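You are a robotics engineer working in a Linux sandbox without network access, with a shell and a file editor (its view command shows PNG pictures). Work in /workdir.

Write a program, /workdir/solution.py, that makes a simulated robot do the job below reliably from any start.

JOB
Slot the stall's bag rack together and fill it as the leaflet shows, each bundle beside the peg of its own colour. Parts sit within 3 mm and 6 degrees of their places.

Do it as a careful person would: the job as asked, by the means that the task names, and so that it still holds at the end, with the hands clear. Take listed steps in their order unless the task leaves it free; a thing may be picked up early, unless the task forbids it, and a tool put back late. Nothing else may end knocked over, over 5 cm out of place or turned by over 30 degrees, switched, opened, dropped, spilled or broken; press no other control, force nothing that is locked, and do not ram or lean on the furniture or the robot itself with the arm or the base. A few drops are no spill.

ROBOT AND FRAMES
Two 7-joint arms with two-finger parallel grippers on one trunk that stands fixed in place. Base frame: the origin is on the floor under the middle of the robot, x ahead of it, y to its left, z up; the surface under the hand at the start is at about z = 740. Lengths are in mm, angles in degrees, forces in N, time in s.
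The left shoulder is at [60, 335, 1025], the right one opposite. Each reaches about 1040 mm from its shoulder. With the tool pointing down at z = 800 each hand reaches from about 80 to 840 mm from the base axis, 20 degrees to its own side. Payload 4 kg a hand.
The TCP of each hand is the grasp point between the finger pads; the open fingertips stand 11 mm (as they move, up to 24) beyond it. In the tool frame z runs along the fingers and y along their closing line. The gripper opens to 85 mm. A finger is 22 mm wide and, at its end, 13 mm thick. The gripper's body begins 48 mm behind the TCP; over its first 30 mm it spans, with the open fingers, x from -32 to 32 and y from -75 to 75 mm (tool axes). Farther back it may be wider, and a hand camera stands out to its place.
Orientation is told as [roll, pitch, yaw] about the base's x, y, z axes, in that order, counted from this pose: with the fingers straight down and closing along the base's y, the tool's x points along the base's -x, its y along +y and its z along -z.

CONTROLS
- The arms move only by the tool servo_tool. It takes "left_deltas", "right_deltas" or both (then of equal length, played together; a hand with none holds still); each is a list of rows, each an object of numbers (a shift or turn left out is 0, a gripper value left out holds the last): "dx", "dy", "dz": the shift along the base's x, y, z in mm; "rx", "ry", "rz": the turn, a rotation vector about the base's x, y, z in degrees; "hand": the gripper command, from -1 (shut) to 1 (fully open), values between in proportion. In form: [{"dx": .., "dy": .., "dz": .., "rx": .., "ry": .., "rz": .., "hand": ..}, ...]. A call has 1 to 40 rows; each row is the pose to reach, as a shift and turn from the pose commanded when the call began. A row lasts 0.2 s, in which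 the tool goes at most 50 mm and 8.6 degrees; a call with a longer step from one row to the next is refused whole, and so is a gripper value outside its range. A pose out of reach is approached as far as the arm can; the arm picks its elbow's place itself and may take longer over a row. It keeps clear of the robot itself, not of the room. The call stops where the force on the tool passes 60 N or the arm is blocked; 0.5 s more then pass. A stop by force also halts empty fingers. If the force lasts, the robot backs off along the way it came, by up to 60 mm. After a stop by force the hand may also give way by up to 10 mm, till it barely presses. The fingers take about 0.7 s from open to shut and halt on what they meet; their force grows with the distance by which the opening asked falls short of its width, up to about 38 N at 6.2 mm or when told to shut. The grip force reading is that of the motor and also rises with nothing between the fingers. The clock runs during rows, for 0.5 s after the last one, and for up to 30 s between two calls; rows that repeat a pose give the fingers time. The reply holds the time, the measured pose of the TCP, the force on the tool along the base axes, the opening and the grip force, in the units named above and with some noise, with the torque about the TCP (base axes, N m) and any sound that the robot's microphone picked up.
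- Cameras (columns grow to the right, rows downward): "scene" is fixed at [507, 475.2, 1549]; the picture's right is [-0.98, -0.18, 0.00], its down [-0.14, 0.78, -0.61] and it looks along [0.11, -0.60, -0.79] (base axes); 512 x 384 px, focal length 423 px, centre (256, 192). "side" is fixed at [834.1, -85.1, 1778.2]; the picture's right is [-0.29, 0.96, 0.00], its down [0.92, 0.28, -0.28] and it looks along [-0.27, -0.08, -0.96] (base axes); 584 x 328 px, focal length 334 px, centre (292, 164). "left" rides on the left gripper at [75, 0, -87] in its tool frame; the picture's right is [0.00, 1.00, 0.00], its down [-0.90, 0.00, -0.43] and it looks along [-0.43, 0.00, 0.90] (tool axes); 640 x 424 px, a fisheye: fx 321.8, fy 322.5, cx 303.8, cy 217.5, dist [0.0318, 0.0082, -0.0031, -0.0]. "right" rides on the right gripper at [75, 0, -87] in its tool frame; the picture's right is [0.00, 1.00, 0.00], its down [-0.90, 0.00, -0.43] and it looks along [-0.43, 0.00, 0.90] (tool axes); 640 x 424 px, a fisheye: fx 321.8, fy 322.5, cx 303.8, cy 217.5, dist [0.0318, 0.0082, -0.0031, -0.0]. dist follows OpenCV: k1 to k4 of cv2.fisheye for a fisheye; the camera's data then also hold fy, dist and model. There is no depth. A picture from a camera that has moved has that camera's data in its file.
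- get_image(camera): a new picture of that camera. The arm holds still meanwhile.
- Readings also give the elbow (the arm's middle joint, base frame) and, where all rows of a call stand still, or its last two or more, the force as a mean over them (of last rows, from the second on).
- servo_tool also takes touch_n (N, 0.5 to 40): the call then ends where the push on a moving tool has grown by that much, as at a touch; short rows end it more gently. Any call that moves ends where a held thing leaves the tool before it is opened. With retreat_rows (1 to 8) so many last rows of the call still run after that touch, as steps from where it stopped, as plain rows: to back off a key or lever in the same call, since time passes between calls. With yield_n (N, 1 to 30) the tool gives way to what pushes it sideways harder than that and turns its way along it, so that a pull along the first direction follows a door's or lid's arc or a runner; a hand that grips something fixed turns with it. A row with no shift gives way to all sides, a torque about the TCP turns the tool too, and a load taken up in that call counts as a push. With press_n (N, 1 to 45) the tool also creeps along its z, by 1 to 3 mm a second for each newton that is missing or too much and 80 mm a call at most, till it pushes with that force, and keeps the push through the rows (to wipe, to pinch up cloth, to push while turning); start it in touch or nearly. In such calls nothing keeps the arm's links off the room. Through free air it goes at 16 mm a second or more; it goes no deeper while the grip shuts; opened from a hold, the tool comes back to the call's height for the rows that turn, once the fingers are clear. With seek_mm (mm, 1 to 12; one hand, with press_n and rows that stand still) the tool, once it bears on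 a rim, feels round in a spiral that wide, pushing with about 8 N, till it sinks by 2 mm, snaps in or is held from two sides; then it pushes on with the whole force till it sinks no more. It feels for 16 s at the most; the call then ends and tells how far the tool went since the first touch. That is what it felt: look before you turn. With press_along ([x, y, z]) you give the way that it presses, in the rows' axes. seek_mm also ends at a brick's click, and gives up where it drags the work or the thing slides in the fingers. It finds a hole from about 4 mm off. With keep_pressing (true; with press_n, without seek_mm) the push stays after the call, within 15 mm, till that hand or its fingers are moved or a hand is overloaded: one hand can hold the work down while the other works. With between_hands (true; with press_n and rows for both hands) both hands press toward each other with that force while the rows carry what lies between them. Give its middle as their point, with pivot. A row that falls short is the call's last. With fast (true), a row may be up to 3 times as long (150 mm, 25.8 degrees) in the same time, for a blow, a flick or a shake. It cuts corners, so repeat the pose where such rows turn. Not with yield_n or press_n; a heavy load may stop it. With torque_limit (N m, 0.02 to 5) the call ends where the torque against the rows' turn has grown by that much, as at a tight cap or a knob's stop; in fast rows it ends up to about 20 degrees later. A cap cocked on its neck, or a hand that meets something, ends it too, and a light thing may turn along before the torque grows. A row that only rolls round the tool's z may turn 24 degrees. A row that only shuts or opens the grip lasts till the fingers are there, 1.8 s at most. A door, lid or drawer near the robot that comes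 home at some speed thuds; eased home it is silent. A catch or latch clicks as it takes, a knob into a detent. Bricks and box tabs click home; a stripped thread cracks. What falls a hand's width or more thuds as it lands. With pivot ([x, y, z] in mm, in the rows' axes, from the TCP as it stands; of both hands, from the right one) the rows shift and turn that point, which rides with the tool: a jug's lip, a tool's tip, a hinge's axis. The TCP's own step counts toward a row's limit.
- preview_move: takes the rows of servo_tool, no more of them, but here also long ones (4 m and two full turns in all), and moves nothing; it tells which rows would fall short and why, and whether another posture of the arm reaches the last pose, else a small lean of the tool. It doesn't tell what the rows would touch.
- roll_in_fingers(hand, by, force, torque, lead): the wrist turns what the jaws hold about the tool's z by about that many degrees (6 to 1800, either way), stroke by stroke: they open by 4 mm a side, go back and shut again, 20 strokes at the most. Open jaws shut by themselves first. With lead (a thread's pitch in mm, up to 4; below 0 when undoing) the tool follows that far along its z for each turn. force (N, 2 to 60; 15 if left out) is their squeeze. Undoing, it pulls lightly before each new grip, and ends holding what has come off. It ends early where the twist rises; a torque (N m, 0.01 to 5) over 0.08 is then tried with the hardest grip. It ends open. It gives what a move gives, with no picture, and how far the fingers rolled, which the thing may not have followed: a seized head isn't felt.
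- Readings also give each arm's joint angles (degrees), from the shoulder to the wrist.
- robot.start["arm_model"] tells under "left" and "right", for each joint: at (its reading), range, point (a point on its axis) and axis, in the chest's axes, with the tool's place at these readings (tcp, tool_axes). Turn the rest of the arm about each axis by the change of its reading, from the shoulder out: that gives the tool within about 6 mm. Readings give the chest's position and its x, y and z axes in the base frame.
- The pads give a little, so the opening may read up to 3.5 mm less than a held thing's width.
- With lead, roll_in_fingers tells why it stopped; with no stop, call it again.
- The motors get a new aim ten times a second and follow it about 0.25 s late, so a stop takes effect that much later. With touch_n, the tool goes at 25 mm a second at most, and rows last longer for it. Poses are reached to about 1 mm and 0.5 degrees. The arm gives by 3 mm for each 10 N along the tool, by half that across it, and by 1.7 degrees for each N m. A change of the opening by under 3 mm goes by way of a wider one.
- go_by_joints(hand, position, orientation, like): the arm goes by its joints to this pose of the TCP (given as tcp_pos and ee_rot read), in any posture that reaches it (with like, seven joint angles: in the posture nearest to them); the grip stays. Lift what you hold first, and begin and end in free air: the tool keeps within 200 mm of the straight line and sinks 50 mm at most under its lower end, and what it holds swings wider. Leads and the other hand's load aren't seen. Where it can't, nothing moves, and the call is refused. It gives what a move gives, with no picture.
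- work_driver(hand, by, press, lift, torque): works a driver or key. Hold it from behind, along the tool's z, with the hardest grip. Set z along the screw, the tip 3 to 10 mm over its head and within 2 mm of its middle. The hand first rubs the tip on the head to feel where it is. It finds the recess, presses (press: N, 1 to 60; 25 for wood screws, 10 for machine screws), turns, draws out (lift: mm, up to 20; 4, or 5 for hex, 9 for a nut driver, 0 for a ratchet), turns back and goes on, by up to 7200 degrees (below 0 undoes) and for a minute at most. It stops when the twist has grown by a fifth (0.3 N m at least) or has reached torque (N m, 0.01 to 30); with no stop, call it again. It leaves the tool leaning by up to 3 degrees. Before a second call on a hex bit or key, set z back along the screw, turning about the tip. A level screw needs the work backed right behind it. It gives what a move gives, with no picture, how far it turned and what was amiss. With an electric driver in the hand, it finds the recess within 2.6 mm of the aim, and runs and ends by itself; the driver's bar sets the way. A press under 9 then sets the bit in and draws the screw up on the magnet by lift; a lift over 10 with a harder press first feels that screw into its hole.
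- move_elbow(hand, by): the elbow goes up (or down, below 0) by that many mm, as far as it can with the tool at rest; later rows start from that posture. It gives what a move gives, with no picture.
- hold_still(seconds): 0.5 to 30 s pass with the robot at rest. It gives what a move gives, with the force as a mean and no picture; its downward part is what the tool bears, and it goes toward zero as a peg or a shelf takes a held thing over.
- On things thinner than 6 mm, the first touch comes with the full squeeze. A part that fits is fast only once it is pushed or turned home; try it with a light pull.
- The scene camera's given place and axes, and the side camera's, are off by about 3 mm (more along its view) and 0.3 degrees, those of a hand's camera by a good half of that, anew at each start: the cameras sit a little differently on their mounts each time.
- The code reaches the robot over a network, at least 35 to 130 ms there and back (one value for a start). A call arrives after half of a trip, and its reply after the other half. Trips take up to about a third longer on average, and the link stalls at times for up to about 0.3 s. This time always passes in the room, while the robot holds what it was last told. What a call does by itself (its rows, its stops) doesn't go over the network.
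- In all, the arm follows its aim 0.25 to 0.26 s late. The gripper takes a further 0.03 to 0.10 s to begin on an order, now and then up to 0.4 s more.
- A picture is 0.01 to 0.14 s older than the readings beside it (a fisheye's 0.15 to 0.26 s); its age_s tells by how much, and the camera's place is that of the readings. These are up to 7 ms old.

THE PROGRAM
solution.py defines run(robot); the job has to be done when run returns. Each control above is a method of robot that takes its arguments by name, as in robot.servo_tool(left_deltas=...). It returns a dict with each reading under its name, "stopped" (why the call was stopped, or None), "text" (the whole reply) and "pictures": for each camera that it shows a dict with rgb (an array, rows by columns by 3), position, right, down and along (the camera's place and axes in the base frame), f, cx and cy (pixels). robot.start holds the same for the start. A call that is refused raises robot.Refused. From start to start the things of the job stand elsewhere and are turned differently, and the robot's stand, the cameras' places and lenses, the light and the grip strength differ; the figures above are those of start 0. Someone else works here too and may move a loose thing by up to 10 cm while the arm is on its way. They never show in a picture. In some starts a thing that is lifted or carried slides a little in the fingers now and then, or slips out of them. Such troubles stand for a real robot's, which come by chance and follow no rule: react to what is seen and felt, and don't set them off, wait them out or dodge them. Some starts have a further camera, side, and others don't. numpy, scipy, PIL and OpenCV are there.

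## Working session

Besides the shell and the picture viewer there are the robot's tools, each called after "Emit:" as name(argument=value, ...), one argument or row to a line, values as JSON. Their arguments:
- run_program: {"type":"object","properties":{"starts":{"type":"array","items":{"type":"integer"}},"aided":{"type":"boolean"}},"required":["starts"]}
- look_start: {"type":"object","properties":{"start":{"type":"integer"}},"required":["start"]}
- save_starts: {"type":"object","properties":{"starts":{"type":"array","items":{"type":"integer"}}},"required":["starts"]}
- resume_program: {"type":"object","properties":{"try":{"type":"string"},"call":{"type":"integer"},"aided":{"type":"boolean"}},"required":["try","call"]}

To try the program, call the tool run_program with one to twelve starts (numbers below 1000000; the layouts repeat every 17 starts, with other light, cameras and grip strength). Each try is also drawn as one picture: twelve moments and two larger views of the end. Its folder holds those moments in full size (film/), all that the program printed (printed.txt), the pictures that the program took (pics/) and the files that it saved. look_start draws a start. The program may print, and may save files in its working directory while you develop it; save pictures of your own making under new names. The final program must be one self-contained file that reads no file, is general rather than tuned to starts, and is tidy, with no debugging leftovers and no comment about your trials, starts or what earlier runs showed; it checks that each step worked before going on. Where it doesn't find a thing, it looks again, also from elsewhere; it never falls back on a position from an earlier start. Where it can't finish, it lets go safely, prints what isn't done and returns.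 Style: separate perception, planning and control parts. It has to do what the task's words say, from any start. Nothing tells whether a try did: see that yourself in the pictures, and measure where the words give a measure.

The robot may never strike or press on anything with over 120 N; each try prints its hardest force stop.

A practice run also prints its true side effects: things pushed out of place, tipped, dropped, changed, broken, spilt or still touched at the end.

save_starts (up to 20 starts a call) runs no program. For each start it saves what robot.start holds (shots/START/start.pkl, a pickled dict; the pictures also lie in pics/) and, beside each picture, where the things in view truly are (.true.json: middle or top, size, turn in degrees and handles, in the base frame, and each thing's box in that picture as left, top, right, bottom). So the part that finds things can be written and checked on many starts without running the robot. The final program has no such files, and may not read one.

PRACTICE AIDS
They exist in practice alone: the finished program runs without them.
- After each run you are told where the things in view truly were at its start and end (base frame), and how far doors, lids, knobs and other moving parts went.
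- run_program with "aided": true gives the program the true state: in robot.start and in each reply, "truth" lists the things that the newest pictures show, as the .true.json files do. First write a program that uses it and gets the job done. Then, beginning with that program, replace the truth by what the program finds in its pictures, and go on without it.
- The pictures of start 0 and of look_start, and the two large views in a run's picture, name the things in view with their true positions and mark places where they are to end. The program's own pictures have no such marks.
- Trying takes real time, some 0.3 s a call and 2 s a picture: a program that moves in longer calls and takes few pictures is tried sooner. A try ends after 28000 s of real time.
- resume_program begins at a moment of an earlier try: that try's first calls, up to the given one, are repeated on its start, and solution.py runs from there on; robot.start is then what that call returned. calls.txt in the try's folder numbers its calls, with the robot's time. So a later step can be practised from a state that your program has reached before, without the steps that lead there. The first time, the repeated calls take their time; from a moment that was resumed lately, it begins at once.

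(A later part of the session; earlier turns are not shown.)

```bash
cd /workdir; cat src/60_control.py src/40_scene.py
```

```text
# ======================================================================================================
# Control
# ======================================================================================================

class Setback(Exception):
    """A step did not work out; the job plans anew."""


class Lost(Setback):
    """Something is not where it was thought to be; the job looks over the table before it plans anew."""


class Hand:
    """One hand: its readings, its camera, what it holds and its basic moves."""

    def __init__(self, robot, side):
        self.robot, self.side, self.readings = robot, side, robot.start
        self.arm = Arm(side, robot.start['arm_model'][side], np.array(robot.start['chest position']))
        self.mount = CAMERA_MOUNT
        self.other = None
        self.part = None
        self.grip = np.eye(4)         # the held part's pose in the tool frame
        self.span = 0.0               # the held part's width between the pads
        self.pose = self.measured()   # the tool's pose, as a blend of what was commanded and what was read
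        self.gain = 1.0               # the share of the last reading in that blend

    def reading(self, name):
        return np.array(self.readings[f'{self.side}_{name}'], float)

    def measured(self):
        roll, pitch, yaw = self.reading('ee_rot')
        return shift(*self.reading('tcp_pos')) @ turn(Z, yaw) @ turn(Y, pitch) @ turn(X, roll) @ DOWN

    @property
    def width(self):
        return float(self.reading('width'))

    @property
    def spin(self):
        return -self.arm.sign * self.reading('joint angles')[6]

    def holds(self, span, spare=np.inf):
        """Whether the opening fits something of this width between the pads."""
        return -min(3.5, 0.6 * span) < self.width - span < spare

    def take(self, part, grasp, span, pose):
        """Note that the pads have closed on a part, which they square up, from a pose in which it was last seen."""
        grip = inv(grasp)
        self.part, self.span = part, span
        self.grip = grip @ twist(sliding_freedoms(grip) * untwist(grasp @ inv(self.pose) @ pose))
        part.place, part.seat, part.held = None, None, True

    def load(self):
        """The held part in the tool frame."""
        return self.part.shape.boxes.at(self.grip) if self.part else Boxes()

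    def body(self, width=None):
        return gripper_boxes(width or self.width) + self.load()

    def boxes(self):
        """The room that the hand and its arm take up."""
        elbow, wrist = self.reading('elbow'), apply(self.pose, -self.arm.hand * Z)
        return (gripper_boxes(self.width).at(self.pose) + Boxes.bar(wrist, elbow, 45)
                + Boxes.bar(elbow, self.arm.shoulder, 50))

    def shot_of(self, picture):
        return Shot(picture, self.boxes().grown(1.0) + self.other.boxes(), self.pose @ self.mount)

    def look(self):
        return self.shot_of(self.robot.get_image(camera=self.side)['pictures'][self.side])

    def servo(self, poses, opening=None, **options):
        """Play poses as the rows of one call; tells whether the hand got to the last of them."""
        start, rows = self.pose, []
        for pose in poses:
            six = np.r_[place_of(pose) - place_of(start), untwist(pose @ inv(start))[3:]]
            rows.append(dict(zip(('dx', 'dy', 'dz', 'rx', 'ry', 'rz'), np.round(six, 3).tolist())))
            if opening is not None:
                rows[-1]['hand'] = float(np.clip(opening / 42.5 - 1, -1, 1))
        self.readings = self.other.readings = self.robot.servo_tool(**{f'{self.side}_deltas': rows}, **options)
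        missed = untwist(inv(poses[-1]) @ self.measured())
        if self.readings['stopped'] or length(missed[:3]) > 5: print('   servo', self.side, missed.round(1), self.reading('wrist_force'), (self.readings['stopped'] or '')[:90])  # DBG
        free = not self.readings['stopped'] and 'press_n' not in options
        arrived = free and length(missed[:3]) < 7 and length(missed[3:]) < 3
        doubt = self.gain + 0.05 + 1.7 * min(distance(start, poses[-1]) / 80, 1)
        self.gain = doubt / (doubt + 1) if arrived else 1.0
        self.pose = poses[-1] @ twist(self.gain * missed)
        return arrived

    @property
    def wound_up(self):
        """Whether the shoulder is turned the other way round, where its first joint soon runs out of range."""
        first, second = self.reading('joint angles')[:2]
        return abs(first) > 95 or second < -30

    def swing_to(self, goal):
        """Go to a pose by the joints, and take the usual posture there."""
        self.readings = self.other.readings = self.robot.go_by_joints(
            hand=self.side, position=place_of(goal).tolist(), like=[-15, 15, 0, 95, 0, 70, 0],
            orientation=Rotation.from_matrix((goal @ DOWN)[:3, :3]).as_euler('xyz', degrees=True).tolist())
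        self.pose, self.gain = self.measured(), 1.0
        print('   unwound', self.side, self.reading('joint angles'), self.readings['stopped'])  # DBG

    def follow(self, legs, opening=None, mm=40.0, degrees=7.0, **options):
        """Follow finely sampled paths one after the other, coming to rest between them."""
        rows, last = [], self.pose
        for leg in legs:
            if distance(last, leg[-1]) > 0.05 or turned_between(np.array([last, *leg])).sum() > 0.05:
                rows += [*resample(np.array([last, *leg]), mm, degrees), leg[-1]]
                last = leg[-1]
        rows = np.array([*rows, last])
        turned = turned_between(np.array([self.pose, *rows])).cumsum()
        calls = np.maximum(np.arange(len(rows)) // 40, 0) if turned[-1] < 150 else (turned // 140).astype(int)
        parts = [piece for call in np.unique(calls)
                 for piece in np.array_split(rows[calls == call], (np.sum(calls == call) + 39) // 40)]
        return all(self.servo(piece, opening, **options) for piece in parts)

    def glide(self, goal, **options):
        """Go straight to a pose nearby."""
        return self.follow([self.arm.pulled_in(line(self.pose, goal))], **options)

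    def feel(self, goal, force, mm=5.0):
        """Go straight to a pose, gently, unless something pushes back with this force."""
        return self.glide(goal, mm=mm, degrees=2.0, touch_n=force)

    def rise(self, by, force=15.0):
        return self.feel(shift(z=by) @ self.pose, force)

    def advance(self, by, force=15.0, mm=5.0):
        """Go along the fingers, or back if by is negative."""
        return self.feel(self.pose @ shift(z=by), force, mm)

    def seek(self, radius):
        """Feel round on a rim for the way in, and push down."""
        self.servo([self.pose] * 3, press_n=11.0, press_along=[0, 0, -1], seek_mm=radius)

    def open(self, width):
        self.servo([self.pose] * 2, width)

    def shut(self):
        self.open(0.0)


# ======================================================================================================
# What is known about the table
# ======================================================================================================

@dataclass(eq=False)
class Place:
    """A place for a part, in one of the scene's frames."""
    frame: str
    local: np.ndarray
    depth: float = 0.0                # how far the part sinks in between other things
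    snug: bool = False                # a peg's hole, which takes a firm grip from straight above
    awry: bool = False                # the part has fallen there, and does not stand as such parts do


@dataclass(eq=False)
class Part:
    shape: Shape
    colour: str
    place: Place = None               # None while it is held or lost
    seat: Place = None                # the seat in the rack that it fills
    held: bool = False
    last: np.ndarray = None           # its pose when it was lost

    def __str__(self):
        return f'{self.colour} {self.shape.name}' if self.shape in (PEG, BUNDLE) else self.shape.name


def seats_for(part):
    """The seats in the rack that a part may fill."""
    def seat(x, y, foot, depth):
        middle = -PEG.TIP if part.shape is PEG else part.shape.size[2] / 2
        return Place('rack', level(x, y, foot + middle, 90 * (part.shape is SIDE)), depth, part.shape is PEG)

    if part.shape is SIDE:
        return [seat(x, 0, -SOCKET_DEPTH, SOCKET_DEPTH) for x in (GROOVE_X, -GROOVE_X)]
    if part.shape is WALL:
        return [seat(0, y, 0, SIDE.size[2] - SOCKET_DEPTH) for y in WALL_Y]
    if part.shape is POST:
        return [seat(x, POST_Y, -SOCKET_DEPTH, SOCKET_DEPTH) for x in (-POST_X, POST_X)]
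    if part.shape is SIGN:
        depth = POST_SLOT + SIGN_NOTCH
        return [seat(0, POST_Y, POST.size[2] - SOCKET_DEPTH - depth, depth)]
    y = BAY_Y[COLOURS.index(part.colour)]
    return [seat(PEG_X, y, -SOCKET_DEPTH, SOCKET_DEPTH) if part.shape is PEG else seat(0, y, 0, WALL.size[2])]


class Scene:
    FIXTURES = {'rack': BASE, 'bar': BAR, 'stand': STAND, 'leaflet': LEAFLET}

    def __init__(self):
        self.frames = {'table': np.eye(4)}
        self.parts = ([Part(SIDE, 'teal') for _ in range(2)] + [Part(WALL, 'wood') for _ in WALL_Y]
                      + [Part(PEG, colour) for colour in COLOURS] + [Part(POST, 'wood') for _ in range(2)]
                      + [Part(SIGN, 'orange')] + [Part(BUNDLE, colour) for colour in COLOURS])
        self.table = np.zeros((0, 3)), np.zeros(0)

    def all(self, shape):
        return [part for part in self.parts if part.shape is shape]

    def missing(self, shape):
        return [part for part in self.all(shape) if not part.place and not part.held]

    def due(self):
        """The parts that the leaflet's present step still asks for."""
        waiting = [part for part in self.parts if not part.seat]
        return [part for part in waiting if part.shape is waiting[0].shape]

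    def middle(self):
        """The middle of the base, or of the workspace as long as the base has not been found."""
        if 'rack' not in self.frames:
            return shift(*np.reshape(WORKSPACE, (2, 2)).mean(1), TABLE)
        return BASE.boxes.at(self.frames['rack']).poses[0]

    def on_rack(self, part):
        x, y, _ = apply(inv(self.frames['rack']), place_of(self.pose(part.place))) if part.place else (np.inf,) * 3
        return BASE_OUTLINE[0] < x < BASE_OUTLINE[1] and BASE_OUTLINE[2] < y < BASE_OUTLINE[3]

    def plates(self):
        return [part for part in self.parts if part.shape in (SIDE, WALL, SIGN)]

    def pose(self, place):
        return self.frames[place.frame] @ place.local

    def place_at(self, part, pose):
        """A part's pose as a place: in the frame of the fixture in which it stands, if there is one."""
        shape = part.shape
        body, lean = shape.boxes.at(pose), angle(pose[:3, 2], Z)
        bottom = body.heights()[0].min()
        beside = [box.heights()[1][0] for box in self.boxes([part, 'leaflet']).each()
                  if body.gaps(np.eye(4)[None], box)[0] < 5]
        depth = float(np.clip(max(beside, default=0) - bottom, 0, 70))
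        upright = shape is PEG or lean < (4 if shape in (POST, BUNDLE) else 12)
        foot = apply(pose, [(0, 0, shape.boxes.heights()[0].min())])
        for name in {PEG: ('rack', 'bar'), POST: ('rack', 'bar'), BUNDLE: ('rack',)}.get(shape, ('stand',)):
            if upright and name in self.frames:
                gap = self.FIXTURES[name].boxes.at(self.frames[name]).distances(foot).min()
                if gap < 3 and (depth > 6 or shape in (PEG, BUNDLE)):
                    return Place(name, inv(self.frames[name]) @ pose, depth)
        standing = shape is PEG or (shape is BUNDLE and upright and bottom < TABLE + 4)
        return Place('table', pose, depth, awry=not standing)

    def lose(self, part, pose=None):
        part.last = self.pose(part.place) if pose is None else pose
        part.place, part.seat, part.held = None, None, False

    def stored(self, name):
        return [part for part in self.parts if part.place and part.place.frame == name]

    def forget(self, name):
        for part in self.stored(name):
            part.place = None
        del self.frames[name]

    def fast(self, name):
        """The parts that stand in a fixture without play."""
        return [part for part in self.stored(name) if part.shape in (SIDE, WALL, POST) and (part.seat or name == 'bar')]

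    def model(self, name):
        """A fixture together with the parts that stand fast in it, as one shape."""
        return assembly([(self.FIXTURES[name], np.eye(4))] + [(part.shape, part.place.local) for part in self.fast(name)])

    def things(self, without=()):
        """The shapes and poses of everything on the table but some parts, or fixtures given by name."""
        return ([(shape, self.frames[name]) for name, shape in self.FIXTURES.items()
                 if name in self.frames and name not in without]
                + [(part.shape, self.pose(part.place)) for part in self.parts if part.place and part not in without])

    def boxes(self, without=()):
        return sum((shape.boxes.at(pose) for shape, pose in self.things(without)), Boxes())

    def obstacles(self, without=()):
        """What a hand has to keep clear of; it may come very near to the surfaces that parts rest on."""
        floors = Boxes.spanning((0, 1500, -1500, 1500, TABLE - 100, TABLE)) + self.boxes([*self.parts, 'leaflet'])
        return floors.at(shift(z=-1.5)) + self.boxes([*without, 'rack', 'bar', 'stand'])

    def lookalikes(self, peg):
        """The things that show a peg's colour too."""
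        others = [part for part in self.parts if part is peg or part.colour != peg.colour]
        return self.boxes([*others, 'rack', 'bar', 'stand']).grown(2.5)

    def vacant(self, places):
        taken = self.boxes(self.FIXTURES)
        return [place for place in places if place.frame in self.frames and taken.distances(place_of(self.pose(place))[None]).min(initial=99) > 5]

    def open_seats(self, part):
        taken = [other.seat.local for other in self.parts if other.seat and other is not part]
        return [seat for seat in seats_for(part) if all(distance(seat.local, local) > 1 for local in taken)]
```

```bash
cd /workdir; cat src/20_shapes.py src/45_observe.py
```

```text
# ======================================================================================================
# The kit and the gripper
# ======================================================================================================

def segment(a, b, spacing=8.0):
    """Samples along a straight edge: rows of a point and the edge's direction."""
    a, b = np.asarray(a, float), np.asarray(b, float)
    count = max(2, int(round(length(b - a) / spacing)))
    inset = min(0.35, 2.0 / length(b - a))
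    along = np.linspace(inset, 1 - inset, count)[:, None]
    return np.hstack([a + along * (b - a), np.tile(unit(b - a), (count, 1))])


def loop(corners, spacing=8.0):
    return np.vstack([segment(a, b, spacing) for a, b in zip(corners, np.roll(corners, -1, 0))])


def rectangle(x0, x1, y0, y1, z, spacing=8.0):
    return loop([(x0, y0, z), (x1, y0, z), (x1, y1, z), (x0, y1, z)], spacing)


def circle(x, y, z, radius, count=10):
    a = np.arange(count) * 2 * np.pi / count
    return np.c_[x + radius * np.cos(a), y + radius * np.sin(a), z + 0 * a, -np.sin(a), np.cos(a), 0 * a]


def prism(outline, thickness, spacing=8.0):
    """The edges of an outline in the x-z plane that is extruded along y."""
    half = thickness / 2
    faces = [loop([(x, y, z) for x, z in outline], spacing) for y in (-half, half)]
    return np.vstack(faces + [segment((x, -half, z), (x, half, z), 1.5 + thickness / 12) for x, z in outline])


def notched(width, height, slots=(), slot_width=6.4, depth=0.0):
    """A plate's outline with slots cut from its top edge (depth > 0) or its bottom edge (depth < 0)."""
    w, h = width / 2, height / 2 * (-1 if depth < 0 else 1)
    outline = [(w, h), (w, -h), (-w, -h), (-w, h)]
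    for x in slots:
        x0, x1 = x - slot_width / 2, x + slot_width / 2
        outline += [(x0, h), (x0, h - depth), (x1, h - depth), (x1, h)]
    return outline


class Shape:
    """A thing's model: the boxes that it fills and the edges that it shows."""

    def __init__(self, name, boxes, lines):
        self.name, self.boxes, self.lines = name, boxes, lines
        corners = boxes.corners()
        self.size = corners.max(0) - corners.min(0)
        self.flips = [np.eye(4), turn(X, 180)]        # the ways round in which it fills the same box

    def edges(self, eye):
        """The edge samples that the thing itself leaves in sight of an eye, given in its own frame."""
        return self.lines[~self.boxes.grown(-0.4).hide(eye, self.lines[:, :3])]


def assembly(members):
    """Shapes, each given with its pose, as one shape."""
    lines = [np.c_[apply(pose, shape.lines[:, :3]), shape.lines[:, 3:] @ pose[:3, :3].T] for shape, pose in members]
    return Shape('assembly', sum((shape.boxes.at(pose) for shape, pose in members), Boxes()), np.vstack(lines))


class PegShape(Shape):
    """A round head on a stem; the origin is the middle of the head and the stem points along -z."""
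    RADIUS, HALF, STEM_RADIUS, TIP = 9.5, 10.0, 4.0, -24.0

    def __init__(self):
        boxes = Boxes.spanning((-8.5, 8.5, -8.5, 8.5, -self.HALF, self.HALF), (-4, 4, -4, 4, self.TIP, -self.HALF))
        super().__init__('peg', boxes, np.zeros((0, 6)))
        self.size = np.array([19.0, 19.0, 34.0])

    def edges(self, eye):
        head = self.outline(eye, self.RADIUS, -self.HALF, self.HALF, 1.0)
        stem = self.outline(eye, self.STEM_RADIUS, self.TIP, -self.HALF, 0.5)
        ray = eye - stem[:, :3]
        sight = stem[:, None, :3] + np.linspace(1, 30, 20)[:, None] * unit(ray)[:, None]
        hidden = ((length(sight[..., :2]) < self.RADIUS + 0.5) & (abs(sight[..., 2]) < self.HALF)).any(1)
        return np.vstack([head, stem[~hidden & (stem[:, 2] < -self.HALF - 1)]])

    @staticmethod
    def outline(eye, radius, low, high, bevel):
        toward = np.arctan2(eye[1], eye[0])
        spread = np.arccos(min(1.0, radius / max(length(eye[:2]), 1e-6)))
        rows = []
        for z, outward in ((low, -1), (high, 1)):
            rim = circle(0, 0, z - outward * bevel * 0.4, radius - bevel * 0.4, int(radius * 3))
            facing = rim[:, :2] @ eye[:2] > radius ** 2
            rows.append(rim[facing != ((eye[2] - z) * outward > 0)])
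        if spread > 0.3:
            for a in (toward - spread, toward + spread):
                x, y = radius * np.cos(a), radius * np.sin(a)
                rows.append(segment((x, y, low), (x, y, high), 3.0))
        return np.vstack(rows)


def plate(name, width, thickness, height, **slots):
    boxes = Boxes([np.eye(4)], [(width / 2, thickness / 2, height / 2)])
    return Shape(name, boxes, prism(notched(width, height, **slots), thickness))


COLOURS = ('red', 'green', 'purple', 'orange')        # from the sign's end to the front, as on the leaflet
# Paints, by hue, least saturation and how far brightness makes up for saturation (see tones_of).
PAINTS = {'red': (10, 0.45, 0), 'green': (-147, 0.3, 0), 'purple': (68, 0.33, 0), 'orange': (-54, 0.54, 0.7),
          'teal': (172, 0.22, 0), 'wood': (-52, 0.13, 0)}
WALL_Y = (96.0, 48.0, 0.0, -48.0, -96.0)
BAY_Y = (72.0, 24.0, -24.0, -72.0)
GROOVE_X, PEG_X, POST_X, POST_Y = 88.5, 122.0, 60.0, 132.0
BASE_HEIGHT, BAR_HEIGHT, SOCKET_DEPTH = 22.0, 20.0, 14.0
POST_SLOT, SIGN_NOTCH, BAND = 26.0, 12.0, 13.0
TABLE, STAND_FLOOR = 740.0, 6.0
WORKSPACE = (180, 980, -700, 560)
BAR_HOLES = (-130.0, -78.0, -26.0, 26.0)
BAR_POSTS = (78.0, 130.0)
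STAND_SLOTS = np.arange(-140.0, 141.0, 40.0)

SIDE = plate('side', 228, 6, 68, slots=WALL_Y[::-1], slot_width=7.0, depth=27.0)
WALL = plate('wall', 208, 6, 64, slots=(-GROOVE_X, GROOVE_X), depth=-27.0)
SIGN = plate('sign', 200, 4, 70, slots=(-POST_X, POST_X), slot_width=16.4, depth=-SIGN_NOTCH)
SIGN.lines = np.vstack([SIGN.lines] + [                                # its printed panels
    loop([(-94.5, y, -19.6), (94.5, y, -19.6), (94.5, y, 29.5), (-94.5, y, 29.5)], 12.0) for y in (-2, 2)])
POST = plate('post', 16, 16, 140, slots=(0,), slot_width=4.4, depth=POST_SLOT)
POST.lines = POST.lines[:, [1, 0, 2, 4, 3, 5]]                         # its slot runs along x, as the sign does
POST.flips = [flip @ turn(Z, degrees) for flip in POST.flips for degrees in (0, 90)]
BUNDLE = plate('bundle', 163, 34, 103)
BUNDLE.lines = np.vstack([BUNDLE.lines] + [                            # its band
    segment((x, y, z), end, spacing) for x in (-BAND, BAND) for y, z in ((-17, 51.5), (17, -51.5))
    for end, spacing in (((x, -y, z), 3.0), ((x, y, -z), 10.0))])
PEG = PegShape()

# The rack's frame lies on the base's top face, midway between the grooves: x toward the pegs, y toward the sign.
BASE_OUTLINE = (-107.75, 138.25, -126.0, 152.0)
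BASE = Shape('base', Boxes.spanning((*BASE_OUTLINE, -BASE_HEIGHT, 0)), np.vstack(
    [rectangle(*BASE_OUTLINE, 0, 16.0)]
    + [rectangle(x - 3.2, x + 3.2, -114.2, 114.2, 0, 10.0) for x in (-GROOVE_X, GROOVE_X)]
    + [rectangle(x - 8.2, x + 8.2, POST_Y - 8.2, POST_Y + 8.2, 0, 4.0) for x in (-POST_X, POST_X)]
    + [circle(PEG_X, y, 0, 4.2) for y in BAY_Y]))
# The bar in which the pegs and posts are kept; its frame lies on its top face with x toward the posts.
BAR = Shape('bar', Boxes.spanning((-154, 154, -20, 20, -BAR_HEIGHT, 0)), np.vstack(
    [rectangle(-154, 154, -20, 20, z, 14.0) for z in (0, -BAR_HEIGHT)] + [circle(x, 0, 0, 4.2) for x in BAR_HOLES]
    + [segment((x, -18, z), (x, 18, z), 2.5) for x in (-154, 154) for z in (0, -BAR_HEIGHT)]))

# The plates' stand; its frame lies on the table, with x along the plates.
STAND_COMBS = ((-48, -28), (28, 48))
STAND = Shape('stand', Boxes.spanning((-79.5, 79.5, -157.5, 157.5, 0, STAND_FLOOR),
                                      *((*comb, -157.5, 157.5, STAND_FLOOR, 22) for comb in STAND_COMBS)), np.vstack(
    [rectangle(-79.5, 79.5, -157.5, 157.5, STAND_FLOOR, 12.0)]
    + [rectangle(*comb, y + 4, y + 36, 22) for comb in STAND_COMBS for y in STAND_SLOTS[:-1]]))
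# The leaflet's board; its frame lies midway on its foot, with z up the board and x out of its back.
LEAFLET = Shape('leaflet', Boxes.spanning((0, 4, -210, 210, 0, 300)),
                loop([(0, -210, 0), (0, 210, 0), (0, 210, 300), (0, -210, 300)], 14.0))
LEAFLET_LEAN = 30.0

# The table; its frame lies on its near edge, with x across the top.
TOP = Shape('table', Boxes.spanning((0, 1500, -1500, 1500, -TABLE, 0)), segment((0, -450, 0), (0, 450, 0), 10.0))

# The edges of the open finger pads in the tool frame, by which a hand's camera is located on its mount.
PADS = Shape('pads', Boxes.spanning((0, 1, 0, 1, -301, -300)), np.vstack([
    segment(np.multiply(a, (1, side, 1)), np.multiply(b, (1, side, 1)), spacing)
    for side in (-1, 1) for a, b, spacing in (
        ((11, 42.9, -24), (11, 42.9, 8), 3), ((11, 49.6, -24), (11, 49.6, 8), 3),
        ((11, 42.9, 10.2), (11, 49.6, 10.2), 1.2), ((11, 42.9, -26.7), (11, 49.6, -26.7), 1.2),
        ((9, 42.6, 10.2), (-8, 42.6, 10.2), 2), ((-10.1, 42.6, -22), (-10.1, 42.6, 6), 3))]))
CAMERA_MOUNT = shift(75, 0, -87) @ turn(Y, -25.5) @ turn(Z, 90)
PAD_DEPTH = 14.0                                      # how far beyond the TCP the pads bear on a held part
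DOWN = turn(Y, 180)                                   # the tool's axes with the fingers straight down


def finger_reach(width):
    """How far the fingertips stand beyond the TCP at an opening."""
    return float(np.interp(width, (0, 20, 35, 47, 65, 85), (24.0, 23.6, 22.5, 21.0, 17.3, 11.0)))


def sliding_freedoms(grip):
    """Which of a held part's six freedoms the pads leave open, given its pose in the tool frame."""
    closing = abs(grip[1, :3]) > 0.7
    return np.r_[~closing, closing]


def gripper_boxes(width, back=0.0):
    """The hand at an opening, in the tool frame, with the room that it takes to draw back along its fingers."""
    y, tip = width / 2, finger_reach(width)
    pairs = [(-11, 11, y, y + 13, tip - 45, tip),                      # finger
             (-13, 13, y + 3, y + 32, tip - 57, tip - 43),             # its lever
             (-13, 13, y + 25, y + 35, tip - 57, tip - 27),            # the lever's heel
             (-19.5, 19.5, min(y + 3, 6), y + 17, -60, tip - 45),      # inner link
             (-15, 15, 57, 75, -95, -36),                              # outer link
             (-30, 30, 20, 40, -100, -62)]
    mirrored = [(x0, x1, -y1, -y0, z0, z1) for x0, x1, y0, y1, z0, z1 in pairs]
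    spans = [*pairs, *mirrored,
             (-30, 30, -24, 24, -100, -49),                            # palm
             (-15, 15, -57, 57, -95, -72),
             (-38, 38, -38, 38, -310, -100),                           # wrist
             (-54, -29, -17, 17, -122, -82),
             (38, 99, -16, 16, -128, -90),                             # camera
             (63, 90, -16, 16, -90, -83),
             (35, 82, -46, 46, -180, -128)]
    return Boxes.spanning(*(np.array(spans) - (0, 0, 0, 0, back, 0)))


class Observer:
    """Keeps the scene in step with what the pictures show."""

    def __init__(self, scene):
        self.scene = scene

    def refit(self, name, shots, spans=(6.0,), support=0.3):
        """Fit a fixture near its known pose; tells whether it is there."""
        scene = self.scene
        model, blockers = scene.model(name), scene.boxes([name, *scene.fast(name)])
        if match := best_of([settle(model, scene.frames[name], shots, blockers, span) for span in spans], support, 40):
            scene.frames[name] = match.pose
        return match is not None

    def find_rack(self, shots):
        """Look for the base, and for the leaflet behind it; tells whether the base's place is known."""
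        frames = self.scene.frames
        if not ('rack' in frames and self.refit('rack', shots, (6.0, 16.0), 0.6)) and (match := find_base(shots, WORKSPACE)):
            frames['rack'] = match.pose
        if 'rack' in frames and 'leaflet' not in frames and (match := find_leaflet(shots, frames['rack'])):
            frames['leaflet'] = match.pose
        return 'rack' in frames

    def tie(self, shots):
        """The shots with their cameras moved a little, so that they agree with all that is known of the table."""
        tied = []
        for shot in shots:
            model = assembly([(shape, inv(shot.pose) @ pose) for shape, pose in self.scene.things()])
            guess = sweep(model, shot.pose, [shot], (0, 0, 0, 0.6, 0.6, 0), (1, 1, 1, 0.2, 0.2, 1))
            match = fit(model, guess, [shot], np.array([1, 1, 1, 0.2, 0.2, 0.2]), reaches=(3, 2, 1.5), prior=shot.pose)
            tied.append(shot.moved(shot.pose @ inv(match.pose)) if match.holds(0.4, 60) else shot)
        return tied

    def recheck(self, shots):
        """See which of the loose things are still in their places."""
        scene = self.scene
        for name in ('bar', 'stand'):
            if name in scene.frames and not self.refit(name, shots, (6.0, 16.0)):
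                scene.forget(name)
        gone = [part for part in scene.parts if part.place and not part.seat and not self.confirm(part, shots)]
        for part in gone:
            scene.lose(part)

    def find_missing(self, shots):
        """Look for what has no place, standing as it would: the plates to the left of the rack, the bar to its right."""
        scene = self.scene
        x, y, _ = place_of(scene.middle())
        for part in scene.missing(BUNDLE):
            match = find_upright_bundle(part.colour, shots, WORKSPACE, scene.boxes())
            if match and (part.last is None or match.holds(0.6)):
                part.place = scene.place_at(part, match.pose)
        if 'bar' not in scene.frames and (match := find_bar(shots, (x - 280, x + 400, y - 560, y - 100), scene.boxes())):
            scene.frames['bar'] = match.pose
        if 'bar' in scene.frames:
            self.find_posts(shots)
        self.find_plates(shots, (x - 280, x + 300, y + 100, y + 460))
        for part in scene.missing(PEG):
            if (match := self.locate_fallen(part, shots)) and match.holds(0.65, 40):
                part.place = scene.place_at(part, match.pose)

    def locate_fallen(self, part, shots):
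        """The best match for a part in any pose, however poor; None if nothing speaks for one."""
        scene = self.scene
        if part.shape is PEG:
            return find_peg(part.colour, shots, WORKSPACE, scene.boxes(), scene.lookalikes(part))
        underside = BASE, shift(z=-BASE_HEIGHT) @ scene.frames['rack']
        return find_in_any_pose(part.shape, part.colour, shots, assembly([*scene.things([part]), underside]))

    def find_fallen(self, part, shots, closer):
        """Look for a part in any pose, given closer shots of a likely spot; it may even have dropped into its seat."""
        scene = self.scene
        match = self.locate_fallen(part, shots + closer)
        if match and match.holds(0.58 if part.shape is PEG else 0.66, 40):
            part.place = scene.place_at(part, match.pose)
            for seat in scene.open_seats(part) if part in scene.due() else ():
                if distance(scene.pose(seat), match.pose) < 6 and match.pose[2, 2] > 0.99:
                    self.check_place(part, seat, shots + closer)
        return match

    def find_posts(self, shots):
        scene = self.scene
        for place in scene.vacant([Place('bar', post_in_bar(np.eye(4), x), SOCKET_DEPTH) for x in BAR_POSTS]):
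            for part in scene.missing(POST)[:1]:
                if settle(POST, scene.pose(place), shots, scene.boxes(), 4.0).holds(0.4 if part.last is None else 0.65):
                    part.place = place
                    self.refit('bar', shots)

    def find_plates(self, shots, area):
        scene, found = self.scene, []
        for shape in (SIDE, SIGN, WALL):
            stored = [scene.pose(part.place) for part in scene.plates() if part.place and not part.seat]
            yaws = yaw_of(stored[0]) + np.arange(-4.0, 5.0) if stored else np.arange(0, 180, 2.0)
            if parts := [part for part in scene.missing(shape) if part.last is None]:
                blockers = scene.boxes(['stand'])
                for part, match in zip(parts, find_stored_plates(shape, parts[0].colour, len(parts), shots, area,
                                                                 blockers, yaws)):
                    part.place = Place('table', match.pose)
                    found.append(part)
        if found and 'stand' not in scene.frames:
            first = scene.pose(found[0].place)
            x, y, _ = apply(inv(first), [place_of(scene.pose(part.place)) for part in found]).T
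            middle = apply(first, (np.median(x), (y.min() + y.max()) / 2, 0))
            scene.frames['stand'] = level(*middle[:2], TABLE, yaw_of(first))
            self.refit('stand', shots, (6.0, 24.0))
        for part in found:
            part.place = scene.place_at(part, scene.pose(part.place))

    def match_part(self, part, pose, shots, slack, span=5.0):
        """Fit a part that rests near a pose; span widens the search along its loose freedoms first."""
        blockers = self.scene.boxes([part])
        if part.shape is PEG:
            view = PegView(part.colour, place_of(pose), shots, blockers, self.scene.lookalikes(part))
            blob = view.fit(pose, np.r_[abs(pose[:3, :3]) @ slack[:3], slack[3:5]])
            outlines = [fit(PEG, guess, shots, slack, blockers, prior=pose) for guess in (pose, blob.pose)]
            return (best_of(outlines, 0.55) or blob) if blob.holds(0.6, 20) else None
        spans = np.where(slack >= 2, span * np.array([1, 1, 1, 0.6, 0.6, 0.6]), 0.0)
        guess = sweep(part.shape, pose, shots, spans, np.maximum(spans / 6, 0.5), blockers)
        return best_of([fit(part.shape, guess, shots, slack, blockers, (3, 2, 1.5))], 0.4)

    def confirm(self, part, shots):
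        """Refine the place of a part that should be at rest where it was last seen; tells whether it may be there."""
        scene = self.scene
        pose, guesses, span = scene.pose(part.place), [np.eye(4)], 5.0
        if part.place.awry:
            slack, span = np.array([2, 2, 2, 1, 1, 1]), 3.0
        elif part.shape is PEG:
            slack = np.array([4, 4, 0.5, 0, 0, 0]) if abs(pose[2, 2]) > 0.95 else np.array([0.7, 4, 4, 15, 1, 0])
        elif part.shape is POST:
            slack = np.array([3, 3, 0.5, 0.5, 0.5, 1.5])
        elif part.shape is BUNDLE:
            slack = np.array([4, 3, 0.5, 0.3, 0.3, 2])
        else:
            slack, foot = np.array([4, 3, 0.5, 1.5, 0.3, 2]), shift(z=8 - part.shape.size[2] / 2)
            guesses += [foot @ turn(X, lean) @ inv(foot) for lean in (-10, -5, 5, 10) if len(shots) > 1]
        matches = [self.match_part(part, pose @ guess, shots, slack, span) for guess in guesses]
        match = best_of([match for match in matches if match], 0.55 if part.place.awry and len(shots) > 1 else 0.4)
        print('   confirm', part, match and (round(match.support, 2), match.count, untwist(inv(pose) @ match.pose).round(1)))  # DBG
        if match:
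            part.place = scene.place_at(part, match.pose)
        return match is not None or not (part.place.awry and len(shots) > 1 or self.in_sight(part, pose, shots))

    def in_sight(self, part, pose, shots):
        blockers = self.scene.boxes([part])
        return any(len(edges_in_sight(part.shape, pose, shot, blockers))
                   > 0.35 * len(part.shape.edges(apply(inv(pose), shot.eye))) for shot in shots)

    def check_place(self, part, place, shots, support=0.4):
        """Measure a part at a place; it counts as seated only if it sits as it should. Tells whether it is there."""
        scene = self.scene
        meant = scene.pose(place)
        match = self.match_part(part, meant, shots, np.array([3, 1.9, 1.9, 1.9, 1.9, 1.9]))
        if match is None or match.support < support:
            return False
        error = untwist(inv(meant) @ match.pose)
        print('   verify', part, round(match.support, 2), match.count, error.round(1))  # DBG
        if length(error[:3]) > (4.5 if part.shape in (BUNDLE, PEG) else 3.5) or length(error[3:]) > 5:
            part.place, part.seat = scene.place_at(part, match.pose), None
            print('OFF', part, error.round(1))  # DBG
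        else:
            part.place = place
            part.seat = place if any(distance(scene.pose(seat), meant) < 1 for seat in seats_for(part)) else None
        return True

    def register(self, name, shots, held):
        """Tie shots to a fixture: the first one gives its pose, and the others' cameras are moved to agree.

        Returns the shots that can be used, or nothing if the first one shows that the fixture is not in its place.
        """
        scene = self.scene
        model, frame, blockers = scene.model(name), scene.frames[name], scene.boxes([name, *scene.fast(name)]) + held
        matches = []
        for shot in shots:
            guess = sweep(model, frame, [shot], (4, 4, 0, 0, 0, 0.6), (0.8, 0.8, 1, 1, 1, 0.3), blockers)
            matches.append(fit(model, guess, [shot], np.array([3, 3, 1, 0.25, 0.25, 0.5]), blockers, (3, 2, 1.5)))
        print('   register', [(round(m.support, 2), m.count, untwist(inv(frame) @ m.pose)[[0, 1, 2, 5]].round(1)) for m in matches])  # DBG
        if matches[0].count < 25:
            return shots
        if not matches[0].holds(0.35):
            return []
        seen = matches[0].pose
        scene.frames[name] = level(*place_of(seen), yaw_of(seen))
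        return [shot.moved(seen @ inv(match.pose)) for shot, match in zip(shots, matches) if match.holds(0.35, 25)]

    def examine(self, part, tool, grip, shots):
        """The pose in the tool frame of a part that may have swung between the pads, whichever way round it is held."""
        shape, blockers = part.shape, self.scene.boxes([part])
        if shape is not PEG:
            pads, closing = shift(z=PAD_DEPTH), grip[:3, abs(grip[1, :3]).argmax()]
            squared = turn(swing(closing, np.sign(closing[1]) * Y))
            guesses = np.array([pads @ turn(Y, degrees) @ lean @ inv(pads) @ grip
                                for degrees in sorted(range(-44, 45, 2), key=abs) for lean in (np.eye(4), squared)])
            scores = edge_scores(shape, tool @ guesses, shots, blockers) - 0.04 * np.linspace(0, 1, len(guesses))
            matches = ways_round(shape, tool @ guesses[scores.argmax()], shots, blockers)
            print('   examine', part, scores.argmax(), *[(round(m.support, 2), m.count, untwist(inv(tool @ grip @ f) @ m.pose).round(1)) for m, f in zip(matches, shape.flips)])  # DBG
            match = max(matches, key=lambda match: match.support + 0.03 * (match is matches[0]))
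            grip = inv(tool) @ match.pose if match.holds(0.45, 30) else grip
        if shape is BUNDLE and grip[2, 2] > 0:
            grip = grip @ turn(X, 180)
        return grip

    def in_hand(self, part, tool, grip, shots):
        """The held part's pose in the tool frame, or None if it can't be made out.

        Between the pads it can only slide and pivot; it is taken to have done so only if that fits clearly better.
        """
        shape, pose, blockers = part.shape, tool @ grip, self.scene.boxes([part])
        free, pads = sliding_freedoms(grip), apply(inv(grip), PAD_DEPTH * Z)
        firm = fit(shape, pose, shots, np.where(free, (0.8, 0.8, 0.8, 0.3, 0.3, 0.3), 0.25), blockers, (3, 2, 1.5))
        sinking = free[:3] * -pose[2, :3]
        guesses = [sweep(shape, pose @ shift(*sunk * sinking), shots, free * 8, np.ones(6), blockers, pads)
                   for sunk in ((0,) if shape is PEG else (0, 14, 28))]
        slid = max((fit(shape, guess, shots, np.where(free, 3.0, 0.25), blockers, (3, 2, 1.5)) for guess in guesses),
                   key=lambda match: match.support * (match.count > 0.6 * firm.count))
        gain = slid.support - firm.support
        match = best_of([slid if gain > 0.1 and gain * firm.count > 8 else firm], 0.4)
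        print('   in hand', part, firm.count, *[(round(m.support, 2), untwist(inv(pose) @ m.pose)[free].round(1)) for m in (firm, slid)], 'SLID' if match is slid else '')  # DBG
        return match and inv(tool) @ match.pose
```

```bash
cd /workdir/dev; cat d.sh; cat drop.py plan2.py; cat wrap.py; wc -l ../runs/017*/dbg.txt; ls -la ../runs/017_start57
```

```text
#!/bin/bash
# d.sh run from to  : compact debug lines
sed -e 's/array(//g; s/\])/]/g; s/  */ /g; s/\[ /[/g; s/ \]/]/g; s/\. /.0 /g; s/ ,/,/g; s/-0\.0/0/g; s/\b0\.0/0/g; s/the commanded pose.*//' /workdir/runs/$1*/dbg.txt | awk -F'[][]' -v a=${2:-0} -v b=${3:-99999} '$2>=a && $2<=b' | cut -c1-${W:-170}


import os, random, resource
def _slot():
    try:
        os.makedirs('/tmp/slots', exist_ok=True)
        for i in range(100):
            try: os.mkdir(f'/tmp/slots/{i}'); return i
            except FileExistsError: pass
    except Exception: pass
    return random.randrange(100)
DROP = dict(plan=None, done=0, armed=None)
_pick, _servo = Job.pick, Hand.servo
def pick(self, hand, move):
    DROP['armed'] = None
    _pick(self, hand, move)
    if DROP['plan'] is None:
        DROP['slot'] = _slot(); DROP['plan'] = list(PLANS[DROP['slot'] % len(PLANS)]); print('PLAN', DROP['slot'], DROP['plan'])
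    part = move.part; n = sum(bool(p.seat) for p in self.scene.all(part.shape))
    for item in DROP['plan']:
        if item[0] == part.shape.name and n >= item[1] and move.target and any(distance(self.scene.pose(s), self.scene.pose(move.target)) < 1 for s in seats_for(part)):
            DROP['plan'].remove(item); DROP['armed'] = [hand, item[2]]; break
Job.pick = pick
_follow = Hand.follow
def servo(self, poses, opening=None, **options):
    a = DROP['armed']
    if a and a[0] is self and self.part and a[1] >= 1000:
        a[1] -= 1000
        if a[1] < len(poses):
            DROP['armed'] = None; k = a[1]; poses = poses[:k + 3]; start = self.pose; rows = []
            for j, pose in enumerate(poses):
                six = np.r_[place_of(pose) - place_of(start), untwist(pose @ inv(start))[3:]]
                rows.append(dict(zip(('dx', 'dy', 'dz', 'rx', 'ry', 'rz'), np.round(six, 3).tolist())))
                if j >= k: rows[-1]['hand'] = float(min(1, (self.width + 8) / 42.5 - 1))
            self.readings = self.other.readings = self.robot.servo_tool(**{f'{self.side}_deltas': rows})
            self.pose = self.measured(); self.gain = 1.0
            _servo(self, [self.pose] * 2, 0.0)
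            print('DROPPED', self.part, 'row', k)
            return False
        a[1] += 1000 - len(poses)
    return _servo(self, poses, opening, **options)
def follow(self, legs, opening=None, mm=40.0, degrees=7.0, **options):
    a = DROP['armed']
    if a and a[0] is self and self.part and a[1] < 1000 and len(legs) == 3:
        n = 0; last = self.pose
        for leg in legs:
            if distance(last, leg[-1]) > 0.05: n += len(resample(np.array([last, *leg]), mm, degrees)) + 1; last = leg[-1]
        a[1] = 1000 + min(int(a[1] * n), n - 1)
    return _follow(self, legs, opening, mm, degrees, **options)
Hand.servo, Hand.follow = servo, follow
_run2 = run
def run(robot):
    _run2(robot)
    import builtins; builtins.print('rss', resource.getrusage(resource.RUSAGE_SELF).ru_maxrss // 1024)
PLANS = [[('peg', 0, .2), ('peg', 2, .7), ('post', 0, .3), ('sign', 0, .5), ('bundle', 1, .2), ('bundle', 3, .5)],
         [('peg', 1, .4), ('peg', 3, .9), ('post', 1, .5), ('bundle', 0, .35), ('bundle', 2, .65)],
         [('peg', 0, .55), ('peg', 1, .1), ('post', 0, .75), ('sign', 0, .8), ('bundle', 1, .45), ('bundle', 2, .15)],
         [('peg', 2, .3), ('peg', 3, .6), ('post', 1, .15), ('bundle', 0, .55), ('bundle', 3, .3)],
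         [('peg', 0, .8), ('peg', 2, .45), ('post', 0, .95), ('sign', 0, .25), ('bundle', 1, .8), ('bundle', 2, .4)],
         [('peg', 1, .65), ('peg', 3, .35), ('post', 1, .6), ('bundle', 0, .25), ('bundle', 2, .9)]]
def debug_hook(self):
    for p in self.scene.parts:
        if not p.place and not p.held and p.last is not None:
            print('GIVEN UP', p); p.place = p.seat = Place('table', shift(2000, 2000 + 200 * self.scene.parts.index(p), 800))
Job.debug_hook = debug_hook
_next = Planner.next_move
def next_move(self):
    sc = self.scene
    for _ in range(4):
        if not sc.due(): raise RuntimeError('STOP')
        move = _next(self)
        if move: return move
        for p in sc.due()[::-1]:
            if p.place and p.last is not None: print('NO RESCUE', p); p.seat = p.place
Planner.next_move = next_move
_fast = Scene.fast
Scene.fast = lambda self, name: [p for p in _fast(self, name) if name == 'bar' or p.seat.frame == 'rack']
_inspect = Job.inspect
def inspect(self):
    if any(p.seat.frame != 'rack' for p in self.scene.parts): return True
    return _inspect(self)
Job.inspect = inspect


import pickle, traceback, time
np.set_printoptions(precision=2, suppress=True, linewidth=200)
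_run = run
EVENTS = []
def _pack(v, scene):
    if isinstance(v, Shot): return ('shot', v._i, v.pose, v.robot_boxes.poses, v.robot_boxes.halves)
    if isinstance(v, Part): return ('part', scene.parts.index(v))
    if isinstance(v, Boxes): return ('boxes', v.poses, v.halves)
    if isinstance(v, Place): return ('place', dict(v.__dict__))
    if isinstance(v, Match): return ('match', dict(v.__dict__))
    if isinstance(v, Shape): return ('shape', v.name)
    if isinstance(v, list): return ('list', [_pack(x, scene) for x in v])
    return ('raw', copy.deepcopy(v))
def _snap(scene):
    return dict(frames=dict(scene.frames), parts=[(_pack(p.place, scene), _pack(p.seat, scene), p.held) for p in scene.parts], last=[p.last for p in scene.parts])
def _spy(index):
    init = Shot.__init__
    def shot_init(self, picture, *a, **k):
        init(self, picture, *a, **k); self._i = picture.get('_i')
    Shot.__init__ = shot_init
    depth = [0]
    for name, f in list(vars(Observer).items()):
        if callable(f) and not name.startswith('_'):
            def g(self, *a, _f=f, _n=name, **k):
                e = None
                if depth[0] == 0:
                    e = dict(i=index(), name=_n, args=[_pack(x, self.scene) for x in a], kw={n: _pack(x, self.scene) for n, x in k.items()}, scene=_snap(self.scene))
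                    EVENTS.append(e)
                depth[0] += 1
                try: r = _f(self, *a, **k)
                finally: depth[0] -= 1
                if e: e['after'] = _snap(self.scene)
                return r
            setattr(Observer, name, g)
class Recorder:
    def __init__(s, robot):
        s._r = robot; s.start = robot.start; s.Refused = robot.Refused; s.log = []; s.f = open('log.pkl', 'wb'); s._add(('start', {}, s._slim(robot.start)))
    def _add(s, e):
        pickle.dump(e, s.f); s.f.flush(); s.log.append(None)
    def _slim(s, rep):
        for k, p in (rep.get('pictures') or {}).items(): p['_i'] = (len(s.log), k)
        rep = dict(rep)
        if rep.get('pictures'):
            rep['pictures'] = {k: dict(p, rgb=cv2.imencode('.png', np.asarray(p['rgb'], np.uint8), [cv2.IMWRITE_PNG_COMPRESSION, 1])[1]) for k, p in rep['pictures'].items()}
        return rep
    def __getattr__(s, name):
        def call(**kw):
            rep = getattr(s._r, name)(**kw)
            s._add((name, kw, s._slim(rep)))
            return rep
        return call
def run(robot):
    import builtins
    rec = Recorder(robot); out = open('dbg.txt', 'w')
    _spy(lambda: len(rec.log) - 1)
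    def pr(*a, **k):
        builtins.print('[%d]' % (len(rec.log) - 1), *a, file=out, flush=True)
        if not str(a[0]).startswith(('  ', 'MOVE', 'missing')): builtins.print(*a)
    globals()['print'] = pr
    t0 = time.time()
    try:
        _run(rec)
    except Exception:
        pr('CRASH', traceback.format_exc()[-900:])
    finally:
        pr('real', round(time.time() - t0), 'cpu', round(time.process_time()), 'calls', len(rec.log))
        pickle.dump(EVENTS, open('events.pkl', 'wb'))
  1173 ../runs/017_start57/dbg.txt
  2503 ../runs/017_start59/dbg.txt
  2477 ../runs/017_start60/dbg.txt
   454 ../runs/017_start64/dbg.txt
   425 ../runs/017_start66/dbg.txt
  1310 ../runs/017_start68/dbg.txt
  8342 total
total 11904
drwxr-xr-x  2 agent agent     4096 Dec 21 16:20 .
drwxr-xr-x 65 agent agent     4096 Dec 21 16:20 ..
-rw-r--r--  1 agent agent    40821 Jan  1  1970 calls.txt
-rw-r--r--  1 agent agent   100320 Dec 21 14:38 dbg.txt
-rw-r--r--  1 agent agent 10002446 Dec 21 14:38 events.pkl
-rw-r--r--  1 agent agent  1876822 Jan  1  1970 film.png
-rw-r--r--  1 agent agent     1702 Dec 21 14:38 printed.txt
-rw-r--r--  1 agent agent   144890 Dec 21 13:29 solution.py
```

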